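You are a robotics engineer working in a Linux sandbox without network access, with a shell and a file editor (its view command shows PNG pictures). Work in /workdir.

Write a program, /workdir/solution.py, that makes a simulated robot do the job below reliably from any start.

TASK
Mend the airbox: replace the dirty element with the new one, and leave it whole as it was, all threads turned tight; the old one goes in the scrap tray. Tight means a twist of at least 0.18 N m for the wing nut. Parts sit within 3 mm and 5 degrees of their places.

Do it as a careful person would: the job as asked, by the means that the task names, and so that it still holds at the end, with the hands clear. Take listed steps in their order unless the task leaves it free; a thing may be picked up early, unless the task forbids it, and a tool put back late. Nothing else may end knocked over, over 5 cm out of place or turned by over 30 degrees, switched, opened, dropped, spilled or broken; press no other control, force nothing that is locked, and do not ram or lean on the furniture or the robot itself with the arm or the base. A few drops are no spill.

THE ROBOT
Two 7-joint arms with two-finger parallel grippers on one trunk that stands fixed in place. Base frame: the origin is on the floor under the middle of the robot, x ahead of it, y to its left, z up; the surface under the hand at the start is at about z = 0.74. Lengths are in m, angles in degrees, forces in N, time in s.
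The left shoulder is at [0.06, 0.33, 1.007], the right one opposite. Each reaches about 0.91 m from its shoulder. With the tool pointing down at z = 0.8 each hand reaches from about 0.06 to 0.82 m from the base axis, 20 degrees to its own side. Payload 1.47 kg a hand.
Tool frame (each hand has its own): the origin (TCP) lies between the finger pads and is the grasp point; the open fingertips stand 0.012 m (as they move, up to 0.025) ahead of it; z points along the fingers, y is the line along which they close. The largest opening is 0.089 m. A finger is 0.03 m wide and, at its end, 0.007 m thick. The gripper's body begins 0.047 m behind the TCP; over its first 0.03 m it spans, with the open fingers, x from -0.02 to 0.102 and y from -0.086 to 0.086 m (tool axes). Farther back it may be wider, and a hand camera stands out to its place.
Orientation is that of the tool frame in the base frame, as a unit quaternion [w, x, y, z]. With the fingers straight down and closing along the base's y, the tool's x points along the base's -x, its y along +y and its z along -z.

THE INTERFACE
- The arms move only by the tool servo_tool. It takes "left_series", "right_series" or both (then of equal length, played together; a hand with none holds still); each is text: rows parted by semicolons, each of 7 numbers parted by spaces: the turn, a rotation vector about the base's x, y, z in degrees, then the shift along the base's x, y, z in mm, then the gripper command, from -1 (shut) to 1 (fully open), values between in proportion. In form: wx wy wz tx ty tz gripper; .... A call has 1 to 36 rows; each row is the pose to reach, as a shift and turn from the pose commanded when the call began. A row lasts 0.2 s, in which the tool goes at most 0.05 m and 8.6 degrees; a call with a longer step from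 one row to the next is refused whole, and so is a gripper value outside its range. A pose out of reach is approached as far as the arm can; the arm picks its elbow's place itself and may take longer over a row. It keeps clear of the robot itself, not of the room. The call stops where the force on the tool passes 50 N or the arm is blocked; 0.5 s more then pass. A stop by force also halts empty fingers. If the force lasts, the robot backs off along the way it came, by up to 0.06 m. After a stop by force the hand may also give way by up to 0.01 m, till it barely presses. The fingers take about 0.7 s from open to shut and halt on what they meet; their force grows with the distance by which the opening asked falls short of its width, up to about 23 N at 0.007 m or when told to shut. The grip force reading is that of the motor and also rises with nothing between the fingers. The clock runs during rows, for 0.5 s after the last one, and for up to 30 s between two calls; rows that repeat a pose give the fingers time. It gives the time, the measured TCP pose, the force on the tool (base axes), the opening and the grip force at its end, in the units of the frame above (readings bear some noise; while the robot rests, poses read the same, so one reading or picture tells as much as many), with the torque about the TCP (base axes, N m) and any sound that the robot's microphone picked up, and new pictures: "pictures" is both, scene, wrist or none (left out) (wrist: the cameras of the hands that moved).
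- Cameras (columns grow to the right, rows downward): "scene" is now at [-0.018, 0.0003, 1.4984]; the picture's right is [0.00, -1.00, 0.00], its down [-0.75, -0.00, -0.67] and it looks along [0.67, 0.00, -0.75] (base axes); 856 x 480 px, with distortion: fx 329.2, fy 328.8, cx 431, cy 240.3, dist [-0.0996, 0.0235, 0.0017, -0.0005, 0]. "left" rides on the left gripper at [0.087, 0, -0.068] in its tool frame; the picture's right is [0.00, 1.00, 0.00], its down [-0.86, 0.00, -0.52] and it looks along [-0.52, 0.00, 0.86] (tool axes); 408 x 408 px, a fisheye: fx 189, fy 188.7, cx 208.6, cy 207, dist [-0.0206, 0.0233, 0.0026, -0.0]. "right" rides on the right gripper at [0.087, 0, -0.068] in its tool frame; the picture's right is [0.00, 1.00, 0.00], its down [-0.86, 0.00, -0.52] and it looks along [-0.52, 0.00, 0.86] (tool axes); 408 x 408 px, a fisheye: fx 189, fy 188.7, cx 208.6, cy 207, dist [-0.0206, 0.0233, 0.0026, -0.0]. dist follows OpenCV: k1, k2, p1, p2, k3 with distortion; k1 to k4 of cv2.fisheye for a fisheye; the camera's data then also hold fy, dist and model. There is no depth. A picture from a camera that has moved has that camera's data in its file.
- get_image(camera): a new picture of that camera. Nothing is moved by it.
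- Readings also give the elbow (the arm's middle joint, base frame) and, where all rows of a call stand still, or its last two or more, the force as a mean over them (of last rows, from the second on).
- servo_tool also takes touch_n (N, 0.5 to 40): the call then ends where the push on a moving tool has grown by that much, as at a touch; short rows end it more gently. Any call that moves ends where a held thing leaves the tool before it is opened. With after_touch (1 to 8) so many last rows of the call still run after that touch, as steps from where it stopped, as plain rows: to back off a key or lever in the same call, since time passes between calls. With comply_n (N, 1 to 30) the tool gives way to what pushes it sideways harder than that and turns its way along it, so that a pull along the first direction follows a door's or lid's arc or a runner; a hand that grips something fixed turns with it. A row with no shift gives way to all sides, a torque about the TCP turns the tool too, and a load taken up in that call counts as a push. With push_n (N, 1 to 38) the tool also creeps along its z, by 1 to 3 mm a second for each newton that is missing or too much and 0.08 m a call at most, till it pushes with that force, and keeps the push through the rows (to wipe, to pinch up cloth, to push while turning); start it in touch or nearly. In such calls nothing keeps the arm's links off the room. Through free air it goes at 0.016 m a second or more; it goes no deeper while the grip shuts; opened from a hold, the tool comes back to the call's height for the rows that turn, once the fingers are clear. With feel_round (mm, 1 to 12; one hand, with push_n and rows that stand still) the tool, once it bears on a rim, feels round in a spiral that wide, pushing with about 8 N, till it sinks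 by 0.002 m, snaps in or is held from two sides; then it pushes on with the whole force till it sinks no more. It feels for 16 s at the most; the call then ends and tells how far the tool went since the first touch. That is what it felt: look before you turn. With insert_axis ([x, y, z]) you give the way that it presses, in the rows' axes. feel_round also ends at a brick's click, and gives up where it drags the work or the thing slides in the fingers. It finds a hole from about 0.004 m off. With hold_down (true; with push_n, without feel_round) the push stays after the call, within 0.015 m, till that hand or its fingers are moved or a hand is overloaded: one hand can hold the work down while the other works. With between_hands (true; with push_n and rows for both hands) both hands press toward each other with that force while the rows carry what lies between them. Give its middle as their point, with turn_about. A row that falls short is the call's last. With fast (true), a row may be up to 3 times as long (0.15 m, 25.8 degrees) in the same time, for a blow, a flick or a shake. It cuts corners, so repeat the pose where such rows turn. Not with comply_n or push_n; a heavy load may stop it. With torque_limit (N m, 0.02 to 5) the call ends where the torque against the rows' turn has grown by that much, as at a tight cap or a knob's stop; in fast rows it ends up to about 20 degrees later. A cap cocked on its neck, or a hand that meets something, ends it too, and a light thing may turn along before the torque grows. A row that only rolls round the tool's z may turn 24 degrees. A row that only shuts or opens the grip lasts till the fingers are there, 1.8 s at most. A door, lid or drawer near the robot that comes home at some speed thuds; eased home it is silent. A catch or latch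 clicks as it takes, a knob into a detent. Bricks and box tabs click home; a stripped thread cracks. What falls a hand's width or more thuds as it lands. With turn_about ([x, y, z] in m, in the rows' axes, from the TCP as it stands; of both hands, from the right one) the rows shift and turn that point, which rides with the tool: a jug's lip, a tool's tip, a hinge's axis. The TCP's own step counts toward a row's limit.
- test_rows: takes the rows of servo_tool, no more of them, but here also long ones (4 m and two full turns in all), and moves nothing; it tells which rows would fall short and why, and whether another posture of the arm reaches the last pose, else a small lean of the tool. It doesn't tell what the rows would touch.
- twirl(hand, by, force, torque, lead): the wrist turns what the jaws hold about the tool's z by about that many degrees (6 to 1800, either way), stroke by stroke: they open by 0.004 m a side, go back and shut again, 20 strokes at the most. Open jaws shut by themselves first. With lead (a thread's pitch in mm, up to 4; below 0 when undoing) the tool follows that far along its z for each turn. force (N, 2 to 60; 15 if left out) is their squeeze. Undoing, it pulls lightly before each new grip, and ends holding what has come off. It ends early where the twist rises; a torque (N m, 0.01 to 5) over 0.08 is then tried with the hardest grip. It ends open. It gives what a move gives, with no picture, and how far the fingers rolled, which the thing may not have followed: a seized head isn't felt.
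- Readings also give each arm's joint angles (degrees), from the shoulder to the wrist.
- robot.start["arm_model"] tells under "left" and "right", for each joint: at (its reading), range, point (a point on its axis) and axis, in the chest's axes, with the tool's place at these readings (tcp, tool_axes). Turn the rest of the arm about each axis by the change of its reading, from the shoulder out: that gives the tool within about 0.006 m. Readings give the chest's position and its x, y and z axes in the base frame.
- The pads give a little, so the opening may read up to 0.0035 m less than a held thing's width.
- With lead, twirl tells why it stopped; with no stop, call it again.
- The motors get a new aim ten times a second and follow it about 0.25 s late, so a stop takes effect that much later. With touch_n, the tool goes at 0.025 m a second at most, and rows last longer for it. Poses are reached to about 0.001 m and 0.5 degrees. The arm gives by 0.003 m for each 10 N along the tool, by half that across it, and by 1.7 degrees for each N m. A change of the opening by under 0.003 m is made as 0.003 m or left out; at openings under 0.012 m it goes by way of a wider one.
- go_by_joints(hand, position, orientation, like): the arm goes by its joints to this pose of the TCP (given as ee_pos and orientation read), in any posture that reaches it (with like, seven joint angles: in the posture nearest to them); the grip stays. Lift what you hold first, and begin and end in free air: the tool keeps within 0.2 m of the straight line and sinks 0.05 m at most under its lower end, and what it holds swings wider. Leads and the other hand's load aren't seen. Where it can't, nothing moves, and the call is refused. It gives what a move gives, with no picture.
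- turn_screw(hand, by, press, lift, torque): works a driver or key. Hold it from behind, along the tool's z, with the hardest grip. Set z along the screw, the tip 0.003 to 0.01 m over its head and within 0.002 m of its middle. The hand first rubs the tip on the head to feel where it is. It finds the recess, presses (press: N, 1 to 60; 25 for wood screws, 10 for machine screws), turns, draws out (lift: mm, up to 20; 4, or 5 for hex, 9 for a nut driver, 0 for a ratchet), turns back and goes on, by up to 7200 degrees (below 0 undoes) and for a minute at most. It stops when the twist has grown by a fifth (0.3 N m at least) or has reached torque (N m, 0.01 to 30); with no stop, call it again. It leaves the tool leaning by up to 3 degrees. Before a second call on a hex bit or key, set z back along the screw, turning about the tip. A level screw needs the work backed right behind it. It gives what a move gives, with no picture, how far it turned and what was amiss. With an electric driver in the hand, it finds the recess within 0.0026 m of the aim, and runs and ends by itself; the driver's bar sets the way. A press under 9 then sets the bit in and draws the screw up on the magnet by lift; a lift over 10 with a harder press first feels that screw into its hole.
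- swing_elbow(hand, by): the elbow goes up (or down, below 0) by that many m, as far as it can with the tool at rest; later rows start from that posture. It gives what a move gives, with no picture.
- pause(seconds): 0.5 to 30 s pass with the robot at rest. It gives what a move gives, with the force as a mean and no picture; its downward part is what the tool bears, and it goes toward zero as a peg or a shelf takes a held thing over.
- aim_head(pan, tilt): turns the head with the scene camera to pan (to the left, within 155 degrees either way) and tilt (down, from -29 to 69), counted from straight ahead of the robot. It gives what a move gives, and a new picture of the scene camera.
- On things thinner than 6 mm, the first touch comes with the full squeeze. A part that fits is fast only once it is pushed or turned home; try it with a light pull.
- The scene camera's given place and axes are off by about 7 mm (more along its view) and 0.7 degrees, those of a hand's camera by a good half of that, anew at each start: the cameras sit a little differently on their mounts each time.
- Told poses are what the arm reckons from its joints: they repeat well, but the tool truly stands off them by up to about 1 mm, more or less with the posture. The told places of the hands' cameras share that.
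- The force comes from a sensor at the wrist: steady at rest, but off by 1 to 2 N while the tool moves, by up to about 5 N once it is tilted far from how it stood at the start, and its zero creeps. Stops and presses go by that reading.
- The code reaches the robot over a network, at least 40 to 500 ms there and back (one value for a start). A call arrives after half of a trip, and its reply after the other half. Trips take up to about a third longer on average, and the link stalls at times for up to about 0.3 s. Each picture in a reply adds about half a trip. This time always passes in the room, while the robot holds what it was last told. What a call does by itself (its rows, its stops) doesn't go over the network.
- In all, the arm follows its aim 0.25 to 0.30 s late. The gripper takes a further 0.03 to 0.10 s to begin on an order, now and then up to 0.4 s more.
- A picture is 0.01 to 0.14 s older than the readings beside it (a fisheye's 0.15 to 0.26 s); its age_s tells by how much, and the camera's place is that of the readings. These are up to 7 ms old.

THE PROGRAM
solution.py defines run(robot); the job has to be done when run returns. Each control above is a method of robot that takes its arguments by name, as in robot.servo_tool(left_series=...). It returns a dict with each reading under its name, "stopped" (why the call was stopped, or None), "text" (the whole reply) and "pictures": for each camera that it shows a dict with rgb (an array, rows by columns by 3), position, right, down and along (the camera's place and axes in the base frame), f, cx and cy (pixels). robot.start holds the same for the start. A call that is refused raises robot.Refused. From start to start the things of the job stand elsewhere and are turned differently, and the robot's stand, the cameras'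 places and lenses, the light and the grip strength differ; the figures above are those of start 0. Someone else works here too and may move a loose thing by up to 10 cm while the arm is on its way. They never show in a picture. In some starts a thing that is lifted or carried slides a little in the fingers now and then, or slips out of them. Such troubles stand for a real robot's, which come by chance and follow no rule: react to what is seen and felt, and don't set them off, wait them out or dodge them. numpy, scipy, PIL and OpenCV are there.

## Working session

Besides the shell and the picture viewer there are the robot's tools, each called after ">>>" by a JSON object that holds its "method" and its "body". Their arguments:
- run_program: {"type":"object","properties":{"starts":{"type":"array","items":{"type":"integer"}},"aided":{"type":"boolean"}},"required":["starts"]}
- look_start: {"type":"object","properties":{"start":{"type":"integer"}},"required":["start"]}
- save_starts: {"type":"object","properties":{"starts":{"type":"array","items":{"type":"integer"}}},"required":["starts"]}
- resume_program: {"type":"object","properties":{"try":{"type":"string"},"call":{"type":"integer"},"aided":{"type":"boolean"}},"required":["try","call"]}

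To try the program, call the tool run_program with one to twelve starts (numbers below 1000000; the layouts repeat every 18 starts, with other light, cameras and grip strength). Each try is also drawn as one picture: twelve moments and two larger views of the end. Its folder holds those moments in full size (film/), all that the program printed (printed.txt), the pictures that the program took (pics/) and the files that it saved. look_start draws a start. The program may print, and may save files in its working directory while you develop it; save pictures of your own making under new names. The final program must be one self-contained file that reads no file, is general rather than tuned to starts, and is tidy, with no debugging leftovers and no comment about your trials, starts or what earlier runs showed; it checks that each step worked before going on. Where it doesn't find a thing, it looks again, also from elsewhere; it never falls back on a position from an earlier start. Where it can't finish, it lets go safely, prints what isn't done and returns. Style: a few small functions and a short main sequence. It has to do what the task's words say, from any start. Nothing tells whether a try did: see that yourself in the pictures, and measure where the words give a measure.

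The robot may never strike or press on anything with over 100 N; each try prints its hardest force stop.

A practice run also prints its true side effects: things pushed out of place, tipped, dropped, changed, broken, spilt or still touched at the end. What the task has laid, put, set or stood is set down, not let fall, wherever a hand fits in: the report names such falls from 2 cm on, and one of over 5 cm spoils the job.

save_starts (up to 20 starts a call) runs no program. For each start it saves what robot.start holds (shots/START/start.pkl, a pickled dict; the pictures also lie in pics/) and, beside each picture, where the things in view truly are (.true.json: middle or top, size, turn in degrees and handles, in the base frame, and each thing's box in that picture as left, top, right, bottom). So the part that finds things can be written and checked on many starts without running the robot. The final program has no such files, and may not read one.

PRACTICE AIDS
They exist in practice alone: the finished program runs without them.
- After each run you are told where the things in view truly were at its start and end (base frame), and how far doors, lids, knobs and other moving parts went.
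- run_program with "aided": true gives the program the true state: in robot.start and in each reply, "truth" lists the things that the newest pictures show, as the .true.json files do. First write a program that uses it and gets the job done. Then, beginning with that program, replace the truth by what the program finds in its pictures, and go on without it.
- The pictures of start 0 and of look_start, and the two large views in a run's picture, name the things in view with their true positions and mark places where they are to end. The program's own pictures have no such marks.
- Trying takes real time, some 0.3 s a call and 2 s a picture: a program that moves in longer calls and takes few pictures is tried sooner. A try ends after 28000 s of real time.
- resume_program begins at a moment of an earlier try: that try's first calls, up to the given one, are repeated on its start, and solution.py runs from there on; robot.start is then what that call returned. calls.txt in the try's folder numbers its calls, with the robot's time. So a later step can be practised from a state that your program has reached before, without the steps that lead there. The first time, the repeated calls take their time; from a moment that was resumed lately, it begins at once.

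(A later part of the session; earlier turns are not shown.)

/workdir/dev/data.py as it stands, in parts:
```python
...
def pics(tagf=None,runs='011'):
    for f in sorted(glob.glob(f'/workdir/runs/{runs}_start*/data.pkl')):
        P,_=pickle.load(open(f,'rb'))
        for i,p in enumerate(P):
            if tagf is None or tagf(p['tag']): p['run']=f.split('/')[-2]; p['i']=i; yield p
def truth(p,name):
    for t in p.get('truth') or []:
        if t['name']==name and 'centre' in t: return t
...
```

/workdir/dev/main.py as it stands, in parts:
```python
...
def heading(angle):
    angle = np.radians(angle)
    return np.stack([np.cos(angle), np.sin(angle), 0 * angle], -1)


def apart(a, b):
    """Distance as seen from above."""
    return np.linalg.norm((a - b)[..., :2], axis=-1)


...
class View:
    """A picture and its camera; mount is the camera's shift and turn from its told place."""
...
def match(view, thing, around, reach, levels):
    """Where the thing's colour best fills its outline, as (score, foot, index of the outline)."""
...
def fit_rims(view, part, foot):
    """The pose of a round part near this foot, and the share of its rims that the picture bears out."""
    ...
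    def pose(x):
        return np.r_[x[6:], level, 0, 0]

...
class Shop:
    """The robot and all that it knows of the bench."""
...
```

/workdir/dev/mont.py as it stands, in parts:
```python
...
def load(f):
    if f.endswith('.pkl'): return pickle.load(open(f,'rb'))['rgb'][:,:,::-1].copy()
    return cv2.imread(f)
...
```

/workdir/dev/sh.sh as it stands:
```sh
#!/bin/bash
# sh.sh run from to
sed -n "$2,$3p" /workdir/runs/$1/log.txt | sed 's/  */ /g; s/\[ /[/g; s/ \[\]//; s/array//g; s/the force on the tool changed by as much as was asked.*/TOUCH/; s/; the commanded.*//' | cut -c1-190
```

```bash
cd /workdir; grep -n 'STEP\|MISHAP' runs/013_start9/log.txt | cut -c1-60; grep -n 'STEP\|MISHAP' runs/013_start10/log.txt | cut -c1-60; dev/sh.sh 013_start9 21 50 | cut -c1-130; echo; dev/sh.sh 013_start9 92 232 | cut -c1-150
```

```text
1:STEP survey [array([  0.,   0., 740.]), array([  0.,   0.,
21:STEP remove_nut [array([573.4,  99. , 740. ]), array([574
99:STEP remove_lid [array([574.8,  99.5, 740. ]), array([574
117:STEP scrap_element [array([574.8,  99.5, 740. ]), array(
128:MISHAP the dirty element has moved
151:STEP fit [array([574.8,  99.5, 740. ]), array([574.4, 10
173:STEP fit [array([574.8,  99.5, 740. ]), array([574.4, 10
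194:STEP fasten_nut [array([574.8,  99.5, 740. ]), array([57
268:STEP withdraw [array([574.7,  99.5, 740. ]), array([574.
1:STEP survey [array([  0.,   0., 740.]), array([  0.,   0.,
21:STEP remove_nut [array([574.4,   0.3, 739.7]), array([574
99:STEP remove_lid [array([574.4,   0.3, 739.7]), array([574
117:STEP scrap_element [array([574.4,   0.3, 739.7]), array(
139:STEP fit [array([574.4,   0.3, 739.7]), array([574.6,  -
164:STEP fit [array([574.4,   0.3, 739.7]), array([574.6,  -
183:STEP fasten_nut [array([574.4,   0.3, 739.7]), array([57
260:STEP withdraw [array([574.4,   0.3, 739.7]), array([574.
STEP remove_nut [([573.4, 99. , 740. ]), ([574.4, 100.3, 740. ])] [([-0.4, 2.3, 3.8]), ([-1.7, -4. , -2.9])] [573.4 99. 851. ]
53 l [573.4 99.5 929.8] d [-0.2 0.7 -0.2] yaw 246 op 60.0 F [0. -0.1 -0.3] Tz 0.0 J7 60.8 nut z 0.861 yaw -90.0 
58 l [573.3 99.6 929.8] d [-0.1 0.6 -0.2] yaw 110 op 60.0 F [0.2 -0.3 0. ] Tz 0.0 J7 -63.9 nut z 0.861 yaw -90.0 
61 l [573.8 99.1 929.9] d [0.4 0.1 -0.1] yaw 170 op 60.0 F [-0.2 0. 0.2] Tz 0.0 J7 -9.1 nut z 0.861 yaw -90.0 
64 l [572.9 98.9 889.5] d [-0.5 -0.1 0.5] yaw 90 op 60.0 F [0.1 0.1 0.1] Tz 0.0 J7 -83.2 nut z 0.861 yaw -90.0 
65 l [574.8 99.2 889.6] d [1.4 0.2 0.6] yaw 90 op 4.0 F [4.1 -0.6 0. ] Tz -0.06 J7 -83.3 nut z 0.861 yaw -90.0 
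70 l [574.6 99.5 890. ] d [1.2 0.5 0.6] yaw 240 op 4.0 F [5.9 -0.8 0.1] Tz -0.03 J7 53.5 nut z 0.862 yaw 60.0 
71 l [574.6 99.5 890. ] d [1.2 0.5 -4.4] yaw 240 op 4.0 F [7.4 -1. -7.8] Tz -0.02 J7 53.6 nut z 0.862 yaw 60.0 
73 l [574.3 99.4 889.7] d [0.9 0.4 -4.7] yaw 240 op 58.8 F [-0.1 0.1 0. ] Tz 0.0 J7 53.7 nut z 0.862 yaw 60.0 
78 l [573.9 99.2 889.2] d [0.5 0.2 -0.2] yaw 60 op 58.8 F [0.2 0.1 0.2] Tz 0.0 J7 -110.7 nut z 0.862 yaw 60.0 
80 l [574.4 99. 889.3] d [1. -0. -0.1] yaw 60 op 4.0 F [3. -1.3 0.2] Tz 0.0 J7 -110.7 nut z 0.862 yaw 60.0 
86 l [575.1 100. 889.9] d [1.7 1. -0. ] yaw 240 op 4.0 F [5.3 0.5 0.1] Tz -0.03 J7 53.7 nut z 0.862 yaw -120.0 
87 l [575.1 100. 889.9] d [1.7 1. -5. ] yaw 240 op 4.0 F [9.9 -1.4 -8.7] Tz -0.02 J7 53.7 nut z 0.862 yaw -120.0 
89 l [575.1 99.8 889.9] d [1.7 0.8 -5. ] yaw 240 op 58.8 F [0. -0.1 0.1] Tz -0.01 J7 53.7 nut z 0.862 yaw -120.0 
94 l [574.3 99.9 890.2] d [0.2 0.6 0.3] yaw 60 op 58.8 F [0. -0.1 -0.3] Tz -0.01 J7 -110.8 nut z 0.862 yaw -120.0 
96 l [574.7 99.1 890. ] d [0.6 -0.2 0.1] yaw 60 op 4.0 F [1.7 -0.7 -0.1] Tz -0.01 J7 -110.8 nut z 0.862 yaw -120.0 
102 l [575. 99.5 890.5] d [0.9 0.2 0.1] yaw 240 op 4.0 F [4.1 -0.8 0. ] Tz -0.04 J7 54.1 nut z 0.863 yaw 60.0 
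103 l [575. 99.5 890.5] d [0.9 0.2 -4.9] yaw 240 op 4.0 F [8.3 -1.4 -8.6] Tz -0.03 J7 54.4 nut z 0.863 yaw 60.0 
104 l [575. 99.7 890.5] d [0.9 0.4 -4.9] yaw 240 op 58.8 F [0.5 -0.1 0. ] Tz -0.01 J7 54.4 nut z 0.863 yaw 60.0 
110 l [574.8 99.3 890.8] d [0.3 0. 0.4] yaw 60 op 58.8 F [0.1 -0.3 0. ] Tz -0.01 J7 -110.8 nut z 0.863 yaw 60.0 
111 l [574.9 99.3 890.6] d [0.4 0. 0.2] yaw 60 op 4.0 F [0.6 -0.3 0. ] Tz -0.02 J7 -110.8 nut z 0.863 yaw 60.0 
117 l [574.8 99.2 891.1] d [0.3 -0.1 0.2] yaw 240 op 4.0 F [0.1 -0.1 0.1] Tz 0.0 J7 54.5 nut z 0.863 yaw -120.0 
118 l [574.7 99.2 891.1] d [0.2 -0.1 -4.8] yaw 240 op 4.0 F [4. -0.9 -8.8] Tz 0.01 J7 54.5 nut z 0.863 yaw -120.0 
120 l [574.9 99.2 891.4] d [0.4 -0.1 -4.5] yaw 240 op 58.8 F [0. -0.3 0.1] Tz -0.01 J7 54.5 nut z 0.863 yaw -120.0 
125 l [574.3 99.7 891.3] d [-0.4 0.4 0.4] yaw 60 op 58.8 F [-0.4 0.2 0.2] Tz -0.01 J7 -110.3 nut z 0.863 yaw -120.0 
127 l [574.7 99.2 891.1] d [0. -0.1 0.2] yaw 60 op 4.0 F [0.4 -0.4 0.2] Tz -0.01 J7 -110.2 nut z 0.863 yaw -120.0 
133 l [574.9 99.5 891.6] d [0.2 0.2 0.2] yaw 240 op 4.0 F [-0.6 0.4 0.1] Tz -0.01 J7 54.8 nut z 0.864 yaw 60.0 
134 l [574.8 99.5 891.6] d [0.1 0.2 -4.8] yaw 240 op 4.0 F [3.9 -0.7 -9. ] Tz 0.0 J7 54.8 nut z 0.864 yaw 60.0 
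136 l [575.1 99.4 891.9] d [0.4 0.1 -4.5] yaw 240 op 58.8 F [-0.1 0. 0. ] Tz -0.01 J7 54.8 nut z 0.864 yaw 60.0 
141 l [574.8 99.6 891.9] d [0.1 0.3 0.5] yaw 60 op 58.8 F [-0.1 -0.1 0.4] Tz -0.01 J7 -109.6 nut z 0.864 yaw 60.0 

269 l [384.7 -91.3 777.5] d [0. 0. 0.] yaw 150 op 4.0 F [0.4 0.1 0.7] Tz 0.0 J7 -3.2 ['touch_n'] HELD wing nut err [0.3 0.1 1. ] tilt 0 nut z 0.751 ya
270 l [384.7 -91.3 777.5] d [0. 0. 0.] yaw 150 op 24.8 F [0.4 0.1 0.4] Tz 0.0 J7 -3.2 nut z 0.75 yaw -30.0 
272 l [383.9 -91.7 930.4] d [-0.8 -0.4 0.4] yaw 150 op 24.8 F [0.2 0. -0.1] Tz 0.0 J7 6.5 nut z 0.75 yaw -30.0 
276 l [384.2 -91.1 930.5] d [-0.5 -0. 0.1] yaw 37 op 58.8 F [0.4 0.2 0.1] Tz 0.0 J7 -99.2 nut z 0.75 yaw -30.0 
 SEE wing nut False reach 0.003 [384.7 -91.1 739.5] lean 0.0 ang 240 ('err', ([-0.3, -0.1, 0. ]), -30.0, 0)
 SEE wing nut False reach 0.07 [384.7 -91.1 739.5] lean 0.0 ang 240 ('err', ([-0.3, -0.1, 0. ]), -30.0, 0)
 SEE wing nut True reach 0.16 [383.2 -91.6 740. ] lean 0.0 ang 150 ('err', ([-1.8, -0.6, 0.5]), -30.0, 0)
STEP remove_lid [([574.8, 99.5, 740. ]), ([574.4, 100.3, 740. ])] [383.2 -91.6 740. ]
279 l [573.8 100.4 930.5] d [-0.6 0.1 0. ] yaw 66 op 58.8 F [0.6 0.2 -0.2] Tz -0.01 J7 -104.5 
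 SEE lid True reach 0.16 [573.3 98.8 826.7] lean 0.3 ang 0 ('err', ([-1.7, -1.2, -0.3]), -90.0, 0)
281 l [572.6 98.7 930.5] d [-0.6 -0.2 0. ] yaw 66 op 58.8 F [0.8 -0.1 0.1] Tz 0.01 J7 -104.3 
282 l [572.5 99. 906.8] d [-0.7 0.1 0.1] yaw 66 op 58.8 F [0.4 0. -0.1] Tz 0.01 J7 -105.5 
 SEE lid True reach 0.012 [573. 99.3 826.6] lean 0.2 ang 0 ('err', ([-2. , -0.7, -0.4]), -90.0, 0)
285 l [572.7 99.2 861.5] d [-0.3 -0.2 -0.1] yaw 66 op 58.8 F [0.6 0.1 0.2] Tz 0.0 J7 -107.5 ['touch_n'] 
 SEE lid True reach 0.012 [573.1 99.4 826.9] lean 0.1 ang 0 ('err', ([-1.9, -0.6, -0.1]), -90.0, 0)
287 l [573.7 98.7 862.1] d [0.7 -0.7 0.5] yaw 66 op 39.6 F [3.3 -1.3 0.1] Tz 0.0 J7 -107.8 
 SEE lid True reach 0.012 [572.8 99.5 827. ] lean 0.2 ang 0 ('err', ([-1.2, -0.5, -0. ]), -90.0, 0)
290 l [572.5 99.8 929.9] d [-0.5 0.4 -0.1] yaw 66 op 39.6 F [0.4 -0.1 -2.1] Tz 0.0 J7 -104.5 HELD lid err [1.9 0.3 0.2] tilt 0 
292 l [367.6 65.3 929.8] d [-0.7 -0.3 -0.1] yaw 49 op 39.6 F [0.5 -0.1 -1.5] Tz 0.01 J7 -80.6 HELD lid err [1.2 -0.3 -0.7] tilt 0 
294 l [368.1 65.6 808.5] d [-0.2 0. 0.1] yaw 49 op 39.6 F [0.4 0.1 -2.1] Tz 0.01 J7 -95.9 HELD lid err [1.7 -0.6 -0.4] tilt 0 
297 l [367.7 65.3 775.7] d [0. 0. 0.] yaw 49 op 39.1 F [0.8 -0.1 0.2] Tz -0.01 J7 -104.0 ['touch_n'] HELD lid err [1.1 -0.3 -0.6] tilt 0 13 (left hand
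298 l [367.8 65.4 775.8] d [0.1 0.1 0.1] yaw 49 op 60.0 F [0.7 0.4 0.3] Tz 0.0 J7 -104.0 
301 l [367.6 65.8 930.6] d [-0.1 0.5 0.6] yaw 49 op 60.0 F [0.1 0.1 0.2] Tz 0.0 J7 -80.1 
302 l [367. 66.8 929.9] d [0.2 0.5 -0.7] yaw 49 op 60.0 F [0.1 0.1 -0.4] Tz 0.0 J7 -79.8 
 SEE lid True reach 0.16 [367. 65.4 739.4] lean 0.1 ang 0 ('err', ([-1. , -0.6, -0.6]), -103.0, 0)
STEP scrap_element [([574.8, 99.5, 740. ]), ([574.4, 100.3, 740. ])] [383.2 -91.6 740. ]
304 l [366.6 66.9 1030. ] d [-0.2 0.6 0. ] yaw 49 op 60.0 F [0.5 -0.1 -0.1] Tz 0.0 J7 -77.8 
307 l [329.4 471. 1029.6] d [-0.6 1. -0.4] yaw 60 op 88.8 F [0.7 0.2 -0.2] Tz 0.0 J7 -100.0 
312 r [528. 61.3 1029.7] d [0.4 0.6 -0.2] yaw -50 op 42.4 F [-0.1 0.1 -0.1] Tz -0.01 J7 -97.2 
314 r [527.9 60.9 929.6] d [0.3 0.2 -0.4] yaw -50 op 42.4 F [0.2 0.2 0.3] Tz -0.01 J7 -98.1 
 SEE dirty element True reach 0.16 [575.2 100.5 782.6] lean 1.2 ang 0 ('err', ([0.2, 0.5, -1.4]), -90.0, 0)
316 r [528.1 61.8 929.5] d [-0.2 -0.4 -0.1] yaw -50 op 42.4 F [0.1 0.5 0.4] Tz -0.02 J7 -98.1 
317 r [528.4 61.7 877.3] d [0.1 -0.5 -0.4] yaw -51 op 42.4 F [0. 0.5 0.4] Tz -0.01 J7 -99.1 
 SEE dirty element True reach 0.012 [574.7 100.4 783.6] lean 1.1 ang 0 ('err', ([-0.3, 0.4, -0.4]), -90.0, 0)
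320 r [528.2 62.1 833.8] d [0.3 -0.3 -0.2] yaw -50 op 42.4 F [0. 0.5 0.4] Tz -0.01 J7 -100.1 ['touch_n'] 
 SEE dirty element False reach 0.012 [574.7 100.4 783.6] lean 1.1 ang 0 ('err', ([-0.3, 0.4, -0.4]), -90.0, 0)
MISHAP the dirty element has moved
322 r [528.5 62.5 929.9] d [0.6 0.1 -0.1] yaw -50 op 42.4 F [0.2 0.6 0.3] Tz -0.01 J7 -98.4 
324 r [528.5 62.3 929.7] d [0.6 -0.1 -0.3] yaw -50 op 42.4 F [0.3 0.2 0.2] Tz 0.0 J7 -98.4 
 SEE dirty element True reach 0.16 [575.1 100.8 782.9] lean 1.2 ang 0 ('err', ([0.1, 0.8, -1.1]), -90.0, 0)
325 r [528.5 62.4 929.8] d [0.3 -0.1 0.1] yaw -50 op 42.4 F [0.2 0.4 0.1] Tz 0.0 J7 -98.4 
326 r [528. 62.4 877.9] d [-0.2 -0.1 -0.1] yaw -50 op 42.4 F [0.2 0.4 0.1] Tz -0.01 J7 -99.1 
 SEE dirty element True reach 0.012 [574.9 100.7 783.2] lean 1.0 ang 0 ('err', ([-0.1, 0.7, -0.8]), -90.0, 0)
330 r [528.3 62.5 833.4] d [0.2 0. -0. ] yaw -50 op 42.4 F [0.4 0.4 0.5] Tz -0.01 J7 -100.2 ['touch_n'] 
 SEE dirty element True reach 0.012 [574.3 100.5 783.5] lean 0.5 ang 0 ('err', ([-0.7, 0.5, -0.5]), -90.0, 0)
331 r [528.2 62.4 833.5] d [0.1 -0.1 0.1] yaw -50 op 21.6 F [0.4 0.6 0.8] Tz 0.0 J7 -100.2 
 SEE dirty element True reach 0.012 [574.7 99.9 785.1] lean 6.1 ang 0 ('err', ([0.7, 0.9, 1.1]), -90.0, 0)
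334 r [528.2 62.5 930.2] d [0.1 0. 0.2] yaw -50 op 21.6 F [0.1 0.3 -0.9] Tz -0.02 J7 -98.7 HELD dirty element err [-0.5 -1.2 -0.8] tilt 0 
336 r [598.6 -153.5 930.1] d [0.6 -0.5 -0.1] yaw -72 op 21.6 F [0. 0.4 -0.7] Tz -0.01 J7 -100.0 HELD dirty element err [-0.5 -0.4 -0.6] tilt 0 
 SEE scrap tray True reach 0.16 [595. -159. 740.] lean 0.0 ang 0 ('err', ([0., 1., 0.]), -90.0, 0)
338 r [537.8 -176.1 930. ] d [-0. 0.3 -0.1] yaw -72 op 21.6 F [0.3 0.5 -0.7] Tz -0.01 J7 -95.4 HELD dirty element err [-1. -0.7 -0.8] tilt 1 
339 r [537.7 -176.8 831.7] d [-0.1 -0.4 -1.1] yaw -73 op 21.6 F [-0.1 0.6 -0.5] Tz -0.01 J7 -100.8 HELD dirty element err [-1. 0. -1.3] tilt 0 
343 r [538.1 -175.9 793.3] d [0. 0. 0.] yaw -73 op 21.6 F [0.1 0.1 1. ] Tz -0.02 J7 -103.7 ['touch_n'] HELD dirty element err [-0.5 -0.2 -1.1] tilt 0 
344 r [538.1 -175.9 793.3] d [0. 0. 0.] yaw -73 op 42.8 F [0.2 0.2 0.5] Tz -0.01 J7 -103.6 
347 r [537.6 -176.2 930.3] d [-0.5 -0.3 0.3] yaw -73 op 42.8 F [0.2 0.5 0.3] Tz -0.02 J7 -94.7 
348 r [533.5 -178.3 930. ] d [-0.2 -0. -0.3] yaw -72 op 42.8 F [0.1 0.2 0.5] Tz -0.01 J7 -94.5 
 SEE dirty element True reach 0.16 [595. -159.2 743.2] lean 1.2 ang 0 ('err', ([-0. , -0.2, -0.8]), -113.0, 0)
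349 r [595.1 -158.8 930. ] d [0.1 0.2 0. ] yaw -72 op 20.8 F [0.3 0.3 0.5] Tz -0.01 J7 -100.0 
 SEE scrap tray True reach 0.16 [595. -162. 740.] lean 0.0 ang 0 ('err', ([0., -2., 0.]), -90.0, 0)
STEP fit [([574.8, 99.5, 740. ]), ([574.4, 100.3, 740. ])] [383.2 -91.6 740. ]
352 r [594.6 -159.4 1030.2] d [-0.4 -0.4 0.2] yaw -72 op 20.8 F [0.2 0.4 -0.1] Tz -0.01 J7 -97.6 
355 r [329.2 -470.2 1030.5] d [-0.8 -0.2 0.3] yaw -60 op 88.8 F [0. 0.5 0.2] Tz -0.01 J7 -115.7 
357 l [343.6 280.2 1028.9] d [-0.5 -0.1 -0.7] yaw 80 op 42.4 F [0.8 0.4 0.1] Tz 0.0 J7 -62.1 
359 l [343.3 280.9 929.6] d [-0.8 0.6 -0.4] yaw 80 op 42.4 F [0.6 0.2 0.2] Tz 0.0 J7 -61.0 
 SEE new element True reach 0.16 [404.7 267.7 740.3] lean 0.6 ang 0 ('err', ([-1.3, -0.3, 0.3]), 87.0, 0)
360 l [345.9 279.2 928.9] d [-0.3 0.4 -0.7] yaw 80 op 42.4 F [0.7 0.2 0.7] Tz 0.0 J7 -61.0 
362 l [345.2 279.5 835.8] d [-1. 0.7 -0.7] yaw 79 op 42.4 F [0.7 0.1 0.3] Tz 0.01 J7 -59.8 
 SEE new element True reach 0.012 [405. 267.8 739.9] lean 0.1 ang 0 ('err', ([-1. , -0.2, -0.1]), 87.0, 0)
365 l [346. 279.2 790.7] d [-0.1 0.7 -0.1] yaw 80 op 42.4 F [0.7 0.1 0.2] Tz 0.0 J7 -60.9 ['touch_n'] 
 SEE new element True reach 0.012 [405. 268.1 739.7] lean 0.1 ang 0 ('err', ([-1. , 0.1, -0.3]), 87.0, 0)
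367 l [346. 279.1 790.8] d [-0.1 0.6 -0. ] yaw 80 op 21.6 F [1.1 -0.2 0.3] Tz 0.02 J7 -60.9 
 SEE new element True reach 0.012 [402. 267.7 739.8] lean 0.1 ang 0 ('err', ([-1. , -0.3, -0.2]), 86.0, 0)
370 l [345.3 278.8 929.9] d [-0.8 0.3 -0.1] yaw 80 op 21.6 F [0.6 0.2 -0.9] Tz 0.0 J7 -60.8 HELD new element err [1.5 0.1 1. ] tilt 1 
372 l [522.8 124.1 929.5] d [-0.3 0. -0.4] yaw 66 op 21.6 F [0.9 0.4 -1.3] Tz -0.01 J7 -105.2 HELD new element err [1.6 0.7 0.3] tilt 0 
373 l [522.6 124.7 867.3] d [-0.5 0.6 -0.7] yaw 66 op 21.6 F [0.3 0.2 -1.1] Tz 0.0 J7 -109.9 HELD new element err [1.6 0.1 0.4] tilt 0 
 SEE new element True reach 0.012 [574.2 99.8 815.7] lean 0.1 ang 0 ('err', ([-1.8, -0.2, -1.3]), 72.0, 0)
377 l [522.6 124.3 834.7] d [0. 0. 0.] yaw 66 op 21.6 F [1. 0.3 0.4] Tz 0.01 J7 -112.1 ['touch_n'] HELD new element err [1.8 0.7 0.8] tilt 0 14 (left 
378 l [522.6 124.3 834.6] d [0. 0. -0.1] yaw 66 op 42.8 F [0.7 0.1 -0.1] Tz 0.0 J7 -112.1 
380 l [522.3 125. 929.7] d [-0.3 0.7 -0.3] yaw 66 op 42.8 F [0.5 0.3 0.3] Tz 0.0 J7 -104.4 
381 l [520.5 124.7 929.8] d [0.7 0.9 -0.2] yaw 66 op 42.8 F [0.7 -0.4 0.2] Tz 0.0 J7 -103.7 
 SEE new element True reach 0.16 [574.3 99. 783.4] lean 0.2 ang 0 ('err', ([-1.7, -1. , -0.6]), 72.0, 0)
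STEP fit [([574.8, 99.5, 740. ]), ([574.4, 100.3, 740. ])] [383.2 -91.6 740. ]
384 l [367. 66.2 930. ] d [0.1 0.8 0. ] yaw 50 op 60.0 F [1.1 -0.1 0.2] Tz -0.01 J7 -75.3 
 SEE lid True reach 0.16 [366.8 65.8 739.5] lean 0.2 ang 0 ('err', ([-1.2, -0.2, -0.5]), -103.0, 0)
385 l [367.1 66.5 929.9] d [0.4 0.6 -0.1] yaw 49 op 60.0 F [0.6 0.1 0.1] Tz 0.0 J7 -75.8 
387 l [366.7 66.6 819.7] d [-0. 0.7 0.2] yaw 50 op 60.0 F [0.8 0.1 0.3] Tz 0.0 J7 -97.3 
 SEE lid True reach 0.012 [366.6 65.8 740. ] lean 0.1 ang 0 ('err', ([-1.4, -0.2, -0. ]), -103.0, 0)
390 l [366.5 66.7 775.5] d [-0.1 0.9 0.5] yaw 49 op 60.0 F [0.8 -0.3 0.4] Tz 0.0 J7 -110.0 ['touch_n'] 
 SEE lid True reach 0.012 [366.6 66.1 740.1] lean 0.2 ang 0 ('err', ([-1.4, 0.1, 0.1]), -103.0, 0)
392 l [366.4 66.7 774.7] d [-0.2 0.9 -0.3] yaw 49 op 39.1 F [1.1 -0.1 0.1] Tz 0.0 J7 -110.2 
 SEE lid True reach 0.012 [365.4 67.4 740.2] lean 0.1 ang 0 ('err', ([-1.6, -0.6, 0.2]), -103.0, 0)
395 l [366.4 66.2 930.2] d [-0.2 0.4 0.2] yaw 49 op 39.1 F [0.8 0. -2.5] Tz -0.01 J7 -73.8 HELD lid err [1.6 0.1 0.3] tilt 0 
397 l [576.6 99.9 929.7] d [0.6 0.8 -0.5] yaw 66 op 39.1 F [0.6 -0.2 -2.3] Tz -0.01 J7 -109.7 HELD lid err [1.8 0.6 -0.2] tilt 0 
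398 l [575.7 99.6 894.5] d [-0.3 0.5 -0.2] yaw 66 op 39.1 F [0.9 0.1 -1.9] Tz 0.0 J7 -110.7 HELD lid err [1.4 0.9 0. ] tilt 0 
 SEE lid True reach 0.012 [574.6 100.4 860. ] lean 0.4 ang 0 ('err', ([-1.4, -0.6, 0. ]), -86.0, 0)
401 l [575.8 99. 883.6] d [0. 0. 0.] yaw 66 op 39.1 F [0.9 0.1 -2.2] Tz 0.0 J7 -110.9 ['touch_n'] HELD lid err [1.3 0.2 -0.1] tilt 0 6 (left hand): TO
405 l [574.8 99. 861.1] d [0. 0. 0.] yaw 66 op 39.1 F [0.9 0.1 -1.8] Tz 0.0 J7 -111.9 ['push_n', 'feel_round'] HELD lid err [1.4 0.3 0.4] tilt 0 3 (le
406 l [574.9 98.8 861.1] d [0. 0. 0.] yaw 66 op 39.1 F [0.9 0.1 -1.9] Tz 0.0 J7 -111.9 ['touch_n'] HELD lid err [1.3 0.5 0.4] tilt 0 4 (left hand): TO
408 l [575. 98.8 861.1] d [0.1 0. 0. ] yaw 66 op 60.0 F [0.5 -0.2 0.3] Tz 0.0 J7 -111.9 
409 l [575.4 98.8 930.3] d [0.5 0. 0.3] yaw 66 op 60.0 F [0.1 0. 0. ] Tz 0.0 J7 -108.8 
410 l [573.7 99.3 929.9] d [0.1 -0. -0.4] yaw 66 op 60.0 F [0.4 -0.5 0.1] Tz 0.0 J7 -108.7 
 SEE lid True reach 0.16 [574.3 99.2 826.7] lean 0.2 ang 0 ('err', ([-1.7, -0.8, -0.3]), -86.0, 0)
STEP fasten_nut [([574.8, 99.5, 740. ]), ([574.4, 100.3, 740. ])] [383.2 -91.6 740. ]
413 l [383.4 -91.2 930. ] d [0.2 0.4 0. ] yaw 38 op 60.0 F [0.8 0.1 -0.4] Tz -0.01 J7 -103.2 nut z 0.75 yaw -30.0 
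 SEE wing nut False reach 0.003 [383.2 -91.6 740. ] lean 0.0 ang 150 ('err', ([-1.8, -0.6, 0.5]), -30.0, 0)
 SEE wing nut False reach 0.07 [383.2 -91.6 740. ] lean 0.0 ang 150 ('err', ([-1.8, -0.6, 0.5]), -30.0, 0)
 SEE wing nut True reach 0.16 [383.2 -91.8 740. ] lean 0.0 ang 150 ('err', ([-1.8, -0.8, 0.5]), -30.0, 0)
415 l [383.5 -92. 930.3] d [0.3 -0.2 0.3] yaw 60 op 60.0 F [0.3 0.1 0.1] Tz -0.01 J7 -82.9 nut z 0.75 yaw -30.0 
417 l [383.9 -91.1 813.2] d [0.7 0.7 0.2] yaw 60 op 60.0 F [0.8 -0.2 0.4] Tz -0.01 J7 -89.7 nut z 0.75 yaw -30.0 
 SEE wing nut True reach 0.012 [383.1 -91.3 740. ] lean 0.0 ang 150 ('err', ([-1.9, -0.3, 0.5]), -30.0, 0)
420 l [383.4 -90.7 768. ] d [0.3 0.6 -0. ] yaw 60 op 60.0 F [0.5 -0.3 0.1] Tz 0.0 J7 -92.3 ['touch_n'] nut z 0.75 yaw -30.0 
 SEE wing nut True reach 0.012 [383.1 -91.2 740. ] lean 0.0 ang 148 ('err', ([-1.9, -0.2, 0.5]), -30.0, 0)
422 l [383.5 -90.7 768.1] d [0.4 0.6 0.1] yaw 60 op 37.6 F [0.4 -0.4 0. ] Tz -0.01 J7 -92.6 nut z 0.751 yaw -30.0 
 SEE wing nut True reach 0.012 [382. -90.6 740. ] lean 0.0 ang 150 ('err', ([-2. , -0.6, -0.5]), -30.0, 0)
425 l [384. -91.1 930.4] d [0.9 0.2 0.4] yaw 60 op 37.6 F [0.6 -0.4 -0.6] Tz -0.01 J7 -82.9 HELD wing nut err [1.7 0. 0.2] tilt 1 nut z 0.913 yaw -30.
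430 l [573.8 99.6 930.4] d [0.7 0. 0. ] yaw 240 op 37.6 F [0.4 0. -0.3] Tz -0.01 J7 53.7 HELD wing nut err [-1.4 0.3 0.2] tilt 0 nut z 0.913 yaw 150.0
432 l [572.9 99.4 918.2] d [-0.2 -0.2 0.1] yaw 240 op 37.6 F [0.8 -0.1 -0.2] Tz 0.0 J7 53.2 HELD wing nut err [-1.8 0.5 -0.6] tilt 1 nut z 0.9 yaw 150
435 l [574.7 99.6 885.4] d [0. 0. 0.] yaw 240 op 37.6 F [4.4 -0.8 -0.2] Tz 0.0 J7 52.1 ['touch_n'] HELD wing nut err [-1.4 0.6 -0.8] tilt 0 nut z 0.86
441 l [574.8 99.5 884.9] d [0.1 -0.1 0. ] yaw 60 op 37.6 F [4.5 -1. 0.1] Tz 0.01 J7 -112.4 HELD wing nut err [1.8 0.3 -0.3] tilt 0 nut z 0.867 yaw -30
442 l [574.7 99.5 884.9] d [0. -0.1 -5. ] yaw 60 op 37.6 F [8.7 -2.5 -8.6] Tz 0.0 J7 -112.3 HELD wing nut err [1.9 0.3 -0.3] tilt 0 nut z 0.867 yaw -3
444 l [574.7 99.5 884.8] d [0. -0.1 -5.1] yaw 60 op 58.3 F [0.4 -0.1 0. ] Tz -0.01 J7 -112.3 nut z 0.867 yaw -30.0 
445 l [573.4 99.4 930.2] d [-1.3 -0.2 0.2] yaw 60 op 58.3 F [0.8 -0.5 -0.2] Tz -0.01 J7 -109.9 nut z 0.867 yaw -30.0 
447 l [573.9 99.2 930.6] d [-0.9 -0.3 0.4] yaw 110 op 58.3 F [0.4 -0.3 0. ] Tz 0.0 J7 -65.3 nut z 0.867 yaw -30.0 
450 l [573.8 99.4 930.6] d [-1. -0.1 0. ] yaw 170 op 58.3 F [1. 0. -0.2] Tz -0.01 J7 -9.9 nut z 0.867 yaw -30.0 
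452 l [573.7 99.2 894.7] d [-1.1 -0.3 0.2] yaw 156 op 58.3 F [0.8 0.3 0.4] Tz 0.0 J7 -23.9 nut z 0.867 yaw -30.0 
453 l [573.7 100. 894.5] d [-1.1 0.5 -0. ] yaw 156 op 4.0 F [0.7 2.2 -0.1] Tz 0.03 J7 -24.1 nut z 0.867 yaw -24.0 
457 l [575.6 100.5 894.4] d [0.8 1. 0.2] yaw 60 op 4.0 F [5.3 1.5 0. ] Tz 0.02 J7 -112.0 ['torque_limit'] nut z 0.867 yaw -120.0 
458 l [575.4 100.6 894.6] d [0.6 1.1 0.4] yaw 60 op 59.2 F [0.8 -0.1 0. ] Tz 0.0 J7 -112.1 nut z 0.867 yaw -120.0 
464 l [573.4 99.9 894.3] d [-1.4 0.4 0.1] yaw 240 op 59.2 F [0.7 -0.1 0.4] Tz -0.01 J7 53.1 nut z 0.867 yaw -120.0 
465 l [574.6 99.2 894.7] d [-0.2 -0.3 0.5] yaw 240 op 4.0 F [3.6 -1.2 0.2] Tz -0.01 J7 53.0 nut z 0.867 yaw -120.0 
471 l [575.1 99.7 894.2] d [0.3 0.2 0.5] yaw 60 op 4.0 F [5.6 -1.3 0. ] Tz 0.02 J7 -111.2 ['torque_limit'] nut z 0.866 yaw 61.0 
473 l [574.8 99.8 893.9] d [-0. 0.3 0.2] yaw 60 op 58.8 F [0.3 -0.1 -0.2] Tz -0.01 J7 -111.2 nut z 0.866 yaw 61.0 
478 l [573.4 100. 894. ] d [-1.4 0.5 0.3] yaw 240 op 58.8 F [0.1 -0.4 0.4] Tz -0.01 J7 53.9 nut z 0.866 yaw 61.0 
480 l [574.5 99.2 894.1] d [-0.3 -0.3 0.4] yaw 240 op 4.0 F [2.9 -1.4 0.1] Tz -0.01 J7 53.9 nut z 0.866 yaw 60.0 
485 l [575. 99.8 893.5] d [0.2 0.3 0.3] yaw 60 op 4.0 F [5.7 -1. -0.1] Tz 0.02 J7 -111.6 ['torque_limit'] nut z 0.866 yaw -120.0 
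487 l [574.8 99.6 893.3] d [-0. 0.1 0.1] yaw 59 op 59.2 F [0.4 -0.2 -0.1] Tz 0.0 J7 -111.7 nut z 0.866 yaw -120.0 
492 l [573.5 99.7 893.3] d [-1.3 0.2 0.1] yaw 240 op 59.2 F [0.5 0. -0.1] Tz -0.01 J7 53.6 nut z 0.866 yaw -120.0 
494 l [574.5 99.2 893.6] d [-0.3 -0.3 0.4] yaw 240 op 4.0 F [3.6 -0.3 0.1] Tz -0.02 J7 53.5 nut z 0.866 yaw -120.0 
500 l [575.1 99.6 893. ] d [0.3 0.1 0.3] yaw 60 op 4.0 F [6.1 -1. -0.1] Tz 0.02 J7 -110.8 ['torque_limit'] nut z 0.865 yaw 61.0 
502 l [574.9 99.3 892.9] d [0.1 -0.2 0.2] yaw 60 op 59.2 F [0.3 -0.1 0.1] Tz -0.01 J7 -110.8 nut z 0.865 yaw 60.0 
507 l [574. 99.6 893.2] d [-0.8 0.2 0.5] yaw 241 op 59.2 F [0.6 -0.1 0. ] Tz -0.01 J7 54.4 nut z 0.865 yaw 60.0 
```

View /workdir/runs/013_start9/film.png

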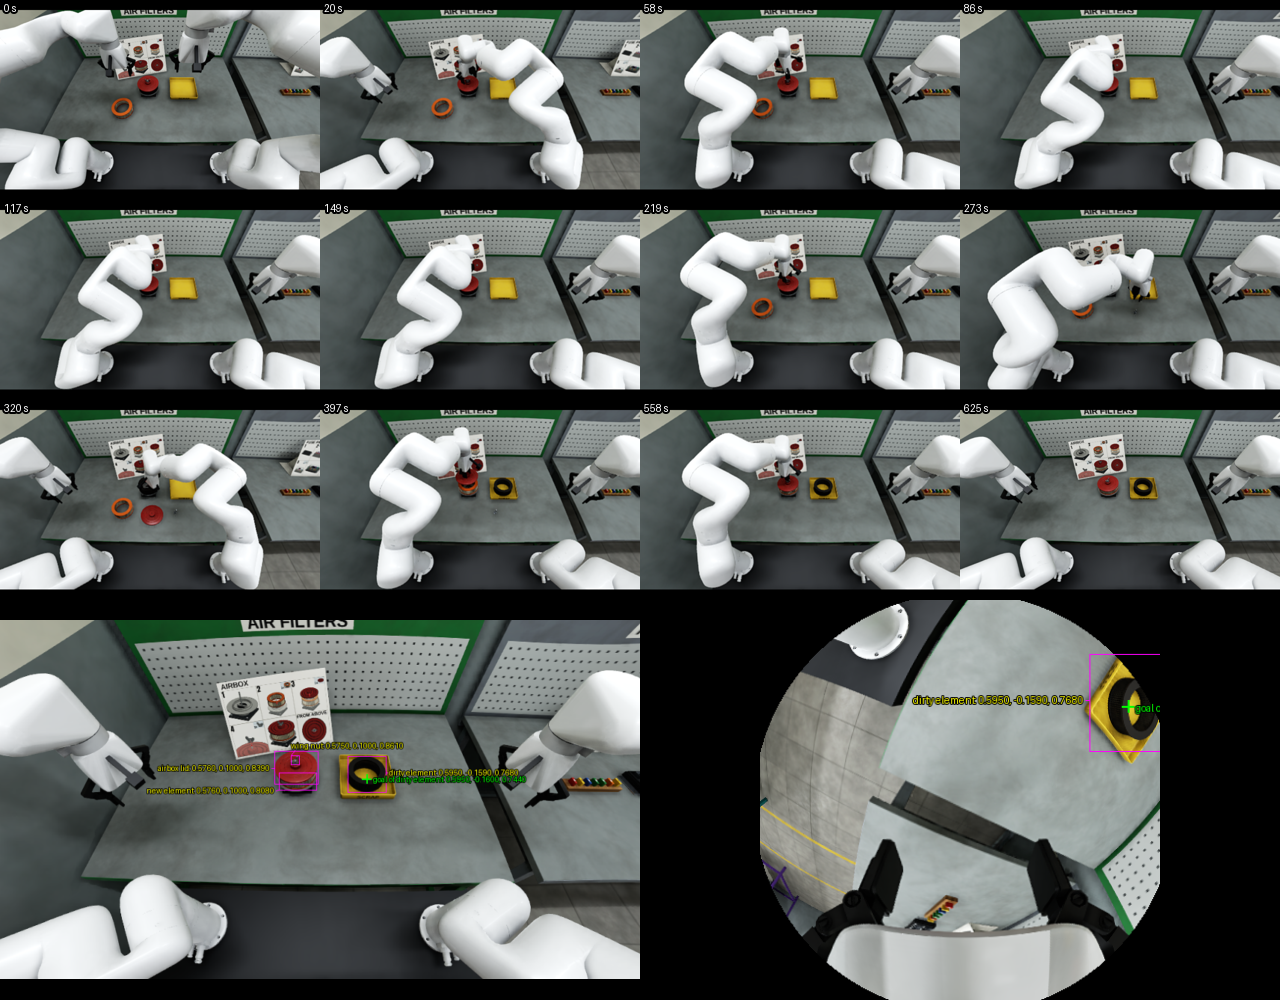

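```bash
cd /workdir; ls runs/013_start9/pics | grep png | tr '\n' ' '; cat dev/data.py; cat dev/mont.py; sed -n 120,135p runs/013_start9/calls.txt | cut -c1-200
```

```text
000_left.png 000_right.png 000_scene.png 006_scene.png 008_right.png 011_right.png 013_right.png 016_right.png 018_right.png 024_left.png 027_left.png 029_left.png 032_left.png 034_left.png 042_left.png 044_left.png 129_scene.png 138_left.png 140_left.png 143_left.png 145_left.png 148_left.png 149_scene.png 157_left.png 163_right.png 166_right.png 169_right.png 172_right.png 175_right.png 177_right.png 179_right.png 182_right.png 190_right.png 192_right.png 198_left.png 201_left.png 203_left.png 205_left.png 209_left.png 215_left.png 217_left.png 220_left.png 222_left.png 224_left.png 229_left.png 236_left.png 238_left.png 241_left.png 244_left.png 246_left.png 257_left.png 259_left.png import pickle,glob,numpy as np
def pics(tagf=None,runs='011'):
    for f in sorted(glob.glob(f'/workdir/runs/{runs}_start*/data.pkl')):
        P,_=pickle.load(open(f,'rb'))
        for i,p in enumerate(P):
            if tagf is None or tagf(p['tag']): p['run']=f.split('/')[-2]; p['i']=i; yield p
def truth(p,name):
    for t in p.get('truth') or []:
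        if t['name']==name and 'centre' in t: return t
def sane(p): return not (p['run'][-1] in '16' and p['i']>11 and not (p['tag'].endswith('new element') and p['tag'][:2] in('pr','at','LO')))
import sys,pickle,cv2,numpy as np
def load(f):
    if f.endswith('.pkl'): return pickle.load(open(f,'rb'))['rgb'][:,:,::-1].copy()
    return cv2.imread(f)
def mont(files,out,cols=3,scale=1.5,crop=None):
    ims=[]
    for f in files:
        im=load(f) if isinstance(f,str) else f
        if crop: im=im[crop[1]:crop[3],crop[0]:crop[2]]
        im=cv2.resize(im,None,fx=scale,fy=scale,interpolation=cv2.INTER_CUBIC)
        if isinstance(f,str): cv2.putText(im,f.split('/')[-1],(5,15),0,0.5,(0,255,255),1)
        ims.append(im)
    H=max(i.shape[0] for i in ims);W=max(i.shape[1] for i in ims)
    ims=[np.pad(i,((0,H-i.shape[0]),(0,W-i.shape[1]),(0,0))) for i in ims]
    while len(ims)%cols: ims.append(np.zeros_like(ims[0]))
    cv2.imwrite(out,np.vstack([np.hstack(ims[i:i+cols]) for i in range(0,len(ims),cols)]))
if __name__=='__main__':
    crop=None; a=sys.argv
    if ',' in a[3]: crop=list(map(int,a[3].split(','))); fs=a[4:]
    else: fs=a[3:]
    mont(fs,'dev/m.png',int(a[1]),float(a[2]),crop)
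120 291.7 s servo_tool
121 293.7 s servo_tool
122 297.0 s servo_tool
123 298.1 s servo_tool
124 300.7 s servo_tool
125 301.8 s servo_tool
126 302.0 s get_image
127 304.0 s servo_tool
128 307.4 s servo_tool
129 312.3 s servo_tool
130 314.0 s servo_tool
131 314.2 s get_image
132 315.5 s servo_tool
133 317.0 s servo_tool
134 317.2 s get_image
135 320.1 s servo_tool
```

```bash
cd /workdir; cd runs/013_start9/pics; python3 ../../../dev/mont.py 3 1.2 163_right.png 166_right.png 169_right.png 175_right.png 177_right.png 179_right.png 2>&1 | tail -1; cd /workdir; python3 dev/mont.py 3 1.2 runs/013_start9/pics/{163,166,169,175,177,179}_right.png; cat runs/013_start9/pics/169_right.json; ls runs/013_start9/pics | head -12
```

```text
{"position": [0.4728, 0.1294, 0.9016], "right": [0.7674, 0.6412, -0.0062], "down": [0.5515, -0.655, 0.5166], "along": [0.3271, -0.3999, -0.8562], "f": 189.0, "cx": 208.6, "cy": 207.0, "fy": 188.7, "dist": [-0.0206, 0.0233, 0.0026, -0.0], "model": "fisheye", "age_s": 0.204}000_left.json
000_left.png
000_right.json
000_right.png
000_scene.json
000_scene.png
006_scene.json
006_scene.png
008_right.json
008_right.png
011_right.json
011_right.png
```

View /workdir/dev/m.png

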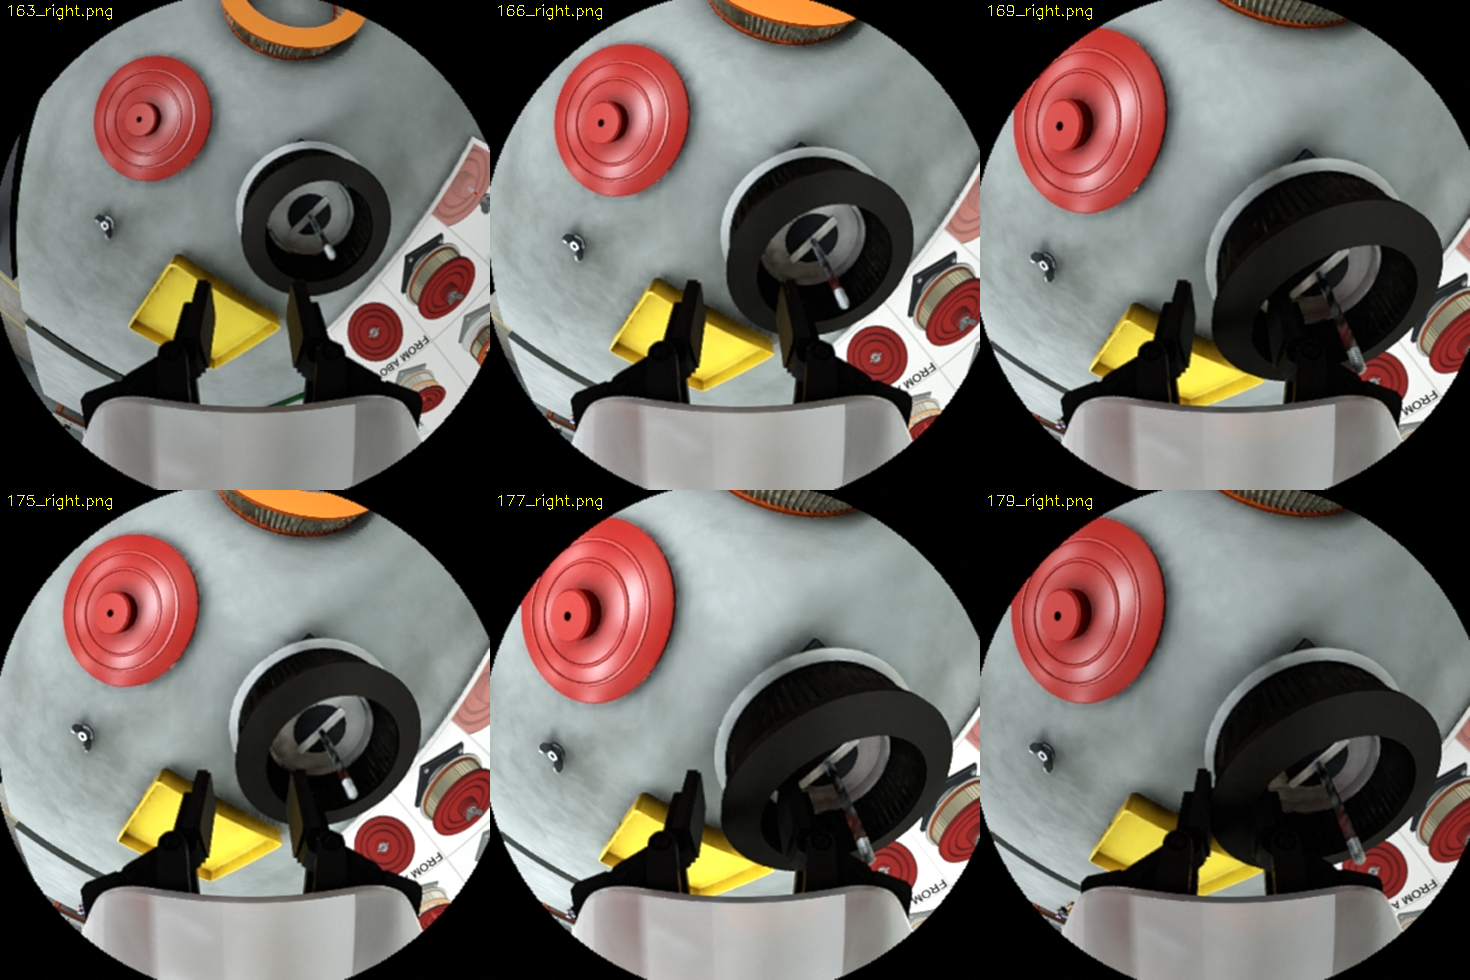

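```bash
cd /workdir/dev; cat test_round.py | head -50; python3 - <<'E'
from data import *
import collections
print(collections.Counter(p['tag'] for p in pics()))
p=next(pics()); print(p.keys())
import pickle; m=pickle.load(open('mounts.pkl','rb')); print(type(m), list(m)[:3])
E
```

```text
import sys,time; sys.path.insert(0,'/workdir/dev')
from data import *; from v2 import *
np.set_printoptions(precision=1,suppress=True,linewidth=200)
M=pickle.load(open('/workdir/dev/mounts.pkl','rb')); rng=np.random.default_rng(0)
R={}
for p in filter(sane,pics()):
    for part,dz in ((LID,-.006),(NEW,.024),(OLD,.024)):
        if not p['tag'].endswith(part.name): continue
        t=truth(p,part.name)
        if not t: continue
        c=np.array(t['centre'])+[0,0,dz]; v=View(p,M[p['run'],p['arm']]); t0=time.time()
        held=p['tag'].startswith('held')
        if held: s,m,_=match(v,part.hues,ring_outline(part),c,.02,[c[2]+.003])
        else: s,m,_=match(v,part.hues,ring_outline(part),c+np.r_[rng.uniform(-.07,.07,2),0],.13,np.arange(.746 if part is LID else .788,.87,.0145))
        pose,q=fit_rim(v,part,m)
        R.setdefault(p['tag'],[]).append(np.r_[s,(m-c)*1000,q,(pose[:3]-c)*1000,np.degrees(pose[3:]),time.time()-t0,int(p['run'][-1]),p['i']])
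np.set_printoptions(precision=2)
for k,a in R.items():
    a=np.array(a); print(k,len(a),'score min %.2f'%a[:,0].min(),'coarse max',abs(a[:,1:4]).max(0),'q min %.2f'%a[:,4].min(),'fine med',np.median(abs(a[:,5:10]),0),'max',abs(a[:,5:10]).max(0),'t %.2f'%a[:,10].mean())
    for r in a:
        if abs(r[5:8]).max()>3.5 or r[4]<.4: print('     ',r)
Counter({'cal': 80, 'held airbox lid': 47, 'held wing nut': 43, 'pre wing nut': 40, 'pre airbox lid': 32, 'at airbox lid': 30, 'held new element': 24, 'at wing nut': 20, 'held dirty element': 18, 'LOST airbox lid': 18, 'nut on lid': 16, 'LOST wing nut': 16, 'pre dirty element': 14, 'at dirty element': 14, 'after airbox lid': 12, 'pre new element': 9, 'at new element': 9, 'scene': 8, 'after new element': 8, 'end': 8, 'LOST dirty element': 8, 'after wing nut': 6, 'tray': 6, 'after dirty element': 6, 'LOST new element': 1})
dict_keys(['position', 'right', 'down', 'along', 'f', 'cx', 'cy', 'fy', 'dist', 'model', 'age_s', 'rgb', 'truth', 'tag', 'run', 'i'])
<class 'dict'> [('011_start0', 'right'), ('011_start0', 'left'), ('011_start1', 'left')]
```

```bash
cd /workdir/dev; cat > test_conf.py <<'E'
import sys,time; sys.path.insert(0,'/workdir/dev')
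from data import *; from main import *
import main
np.set_printoptions(precision=2,suppress=True,linewidth=200)
class R0: start={'left_ee_pos':[0,0,0],'right_ee_pos':[0,0,0]}
shop=Shop(R0)
M=pickle.load(open('/workdir/dev/mounts.pkl','rb')); rng=np.random.default_rng(0)
R={}
for p in filter(sane,pics()):
    for part,nm,dz in ((shop.lid,'airbox lid',.012),(shop.new,'new element',.024),(shop.old,'dirty element',.024)):
        if not p['tag'].endswith(nm) or p['tag'][:2] in('LO',): continue
        t=truth(p,nm)
        if not t: continue
        c=np.array(t['centre'])-[0,0,dz]; v=View(p,M[p['run'],p['arm']] if 'arm' in p else None) if 'arm' in p else None
        if v is None: continue
        s,m,_=match(v,part,c,.012,[c[2]]); pose,q=fit_rims(v,part,m)
        pose2,q2=fit_rims(v,part,c+rng.uniform(-.002,.002,3))
        f=[]
        for k in range(4):
            d=rng.uniform(.025,.09)*heading(rng.uniform(0,360))
            s3,m3,_=match(v,part,c+d,.012,[c[2]]); pose3,q3=fit_rims(v,part,m3); pose4,q4=fit_rims(v,part,c+d)
            f.append((s3,q3 if apart(pose3[:3],c+d)<.007 else 0,q4 if apart(pose4[:3],c+d)<.007 else 0))
        R.setdefault(p['tag'],[]).append(np.r_[s,q,q2,np.max(f,0),(pose[:3]-c)*1000,np.degrees(np.hypot(*pose[3:])),(pose2[:3]-c)*1000,np.degrees(np.hypot(*pose2[3:]))])
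for k,a in R.items():
    a=np.array(a); print(k,len(a),'score',a[:,0].min().round(2),'q',a[:,1].min().round(2),a[:,2].min().round(2),'false',a[:,3:6].max(0),'err',abs(a[:,6:]).max(0))
E
python3 - <<'E'
from data import *
print([ (k,type(v)) for k,v in list(pics())[20].items()])
E
grep -n "arm" test_cal.py | head
```

```text
[('position', <class 'numpy.ndarray'>), ('right', <class 'numpy.ndarray'>), ('down', <class 'numpy.ndarray'>), ('along', <class 'numpy.ndarray'>), ('f', <class 'float'>), ('cx', <class 'float'>), ('cy', <class 'float'>), ('fy', <class 'float'>), ('dist', <class 'numpy.ndarray'>), ('model', <class 'str'>), ('age_s', <class 'float'>), ('rgb', <class 'numpy.ndarray'>), ('truth', <class 'list'>), ('tcp', <class 'numpy.ndarray'>), ('quat', <class 'numpy.ndarray'>), ('opening', <class 'numpy.ndarray'>), ('tag', <class 'str'>), ('arm', <class 'str'>), ('run', <class 'str'>), ('i', <class 'int'>)]
5:for p in pics(lambda t:t=='cal'): G.setdefault((p['run'],p['arm']),[]).append(p)
```

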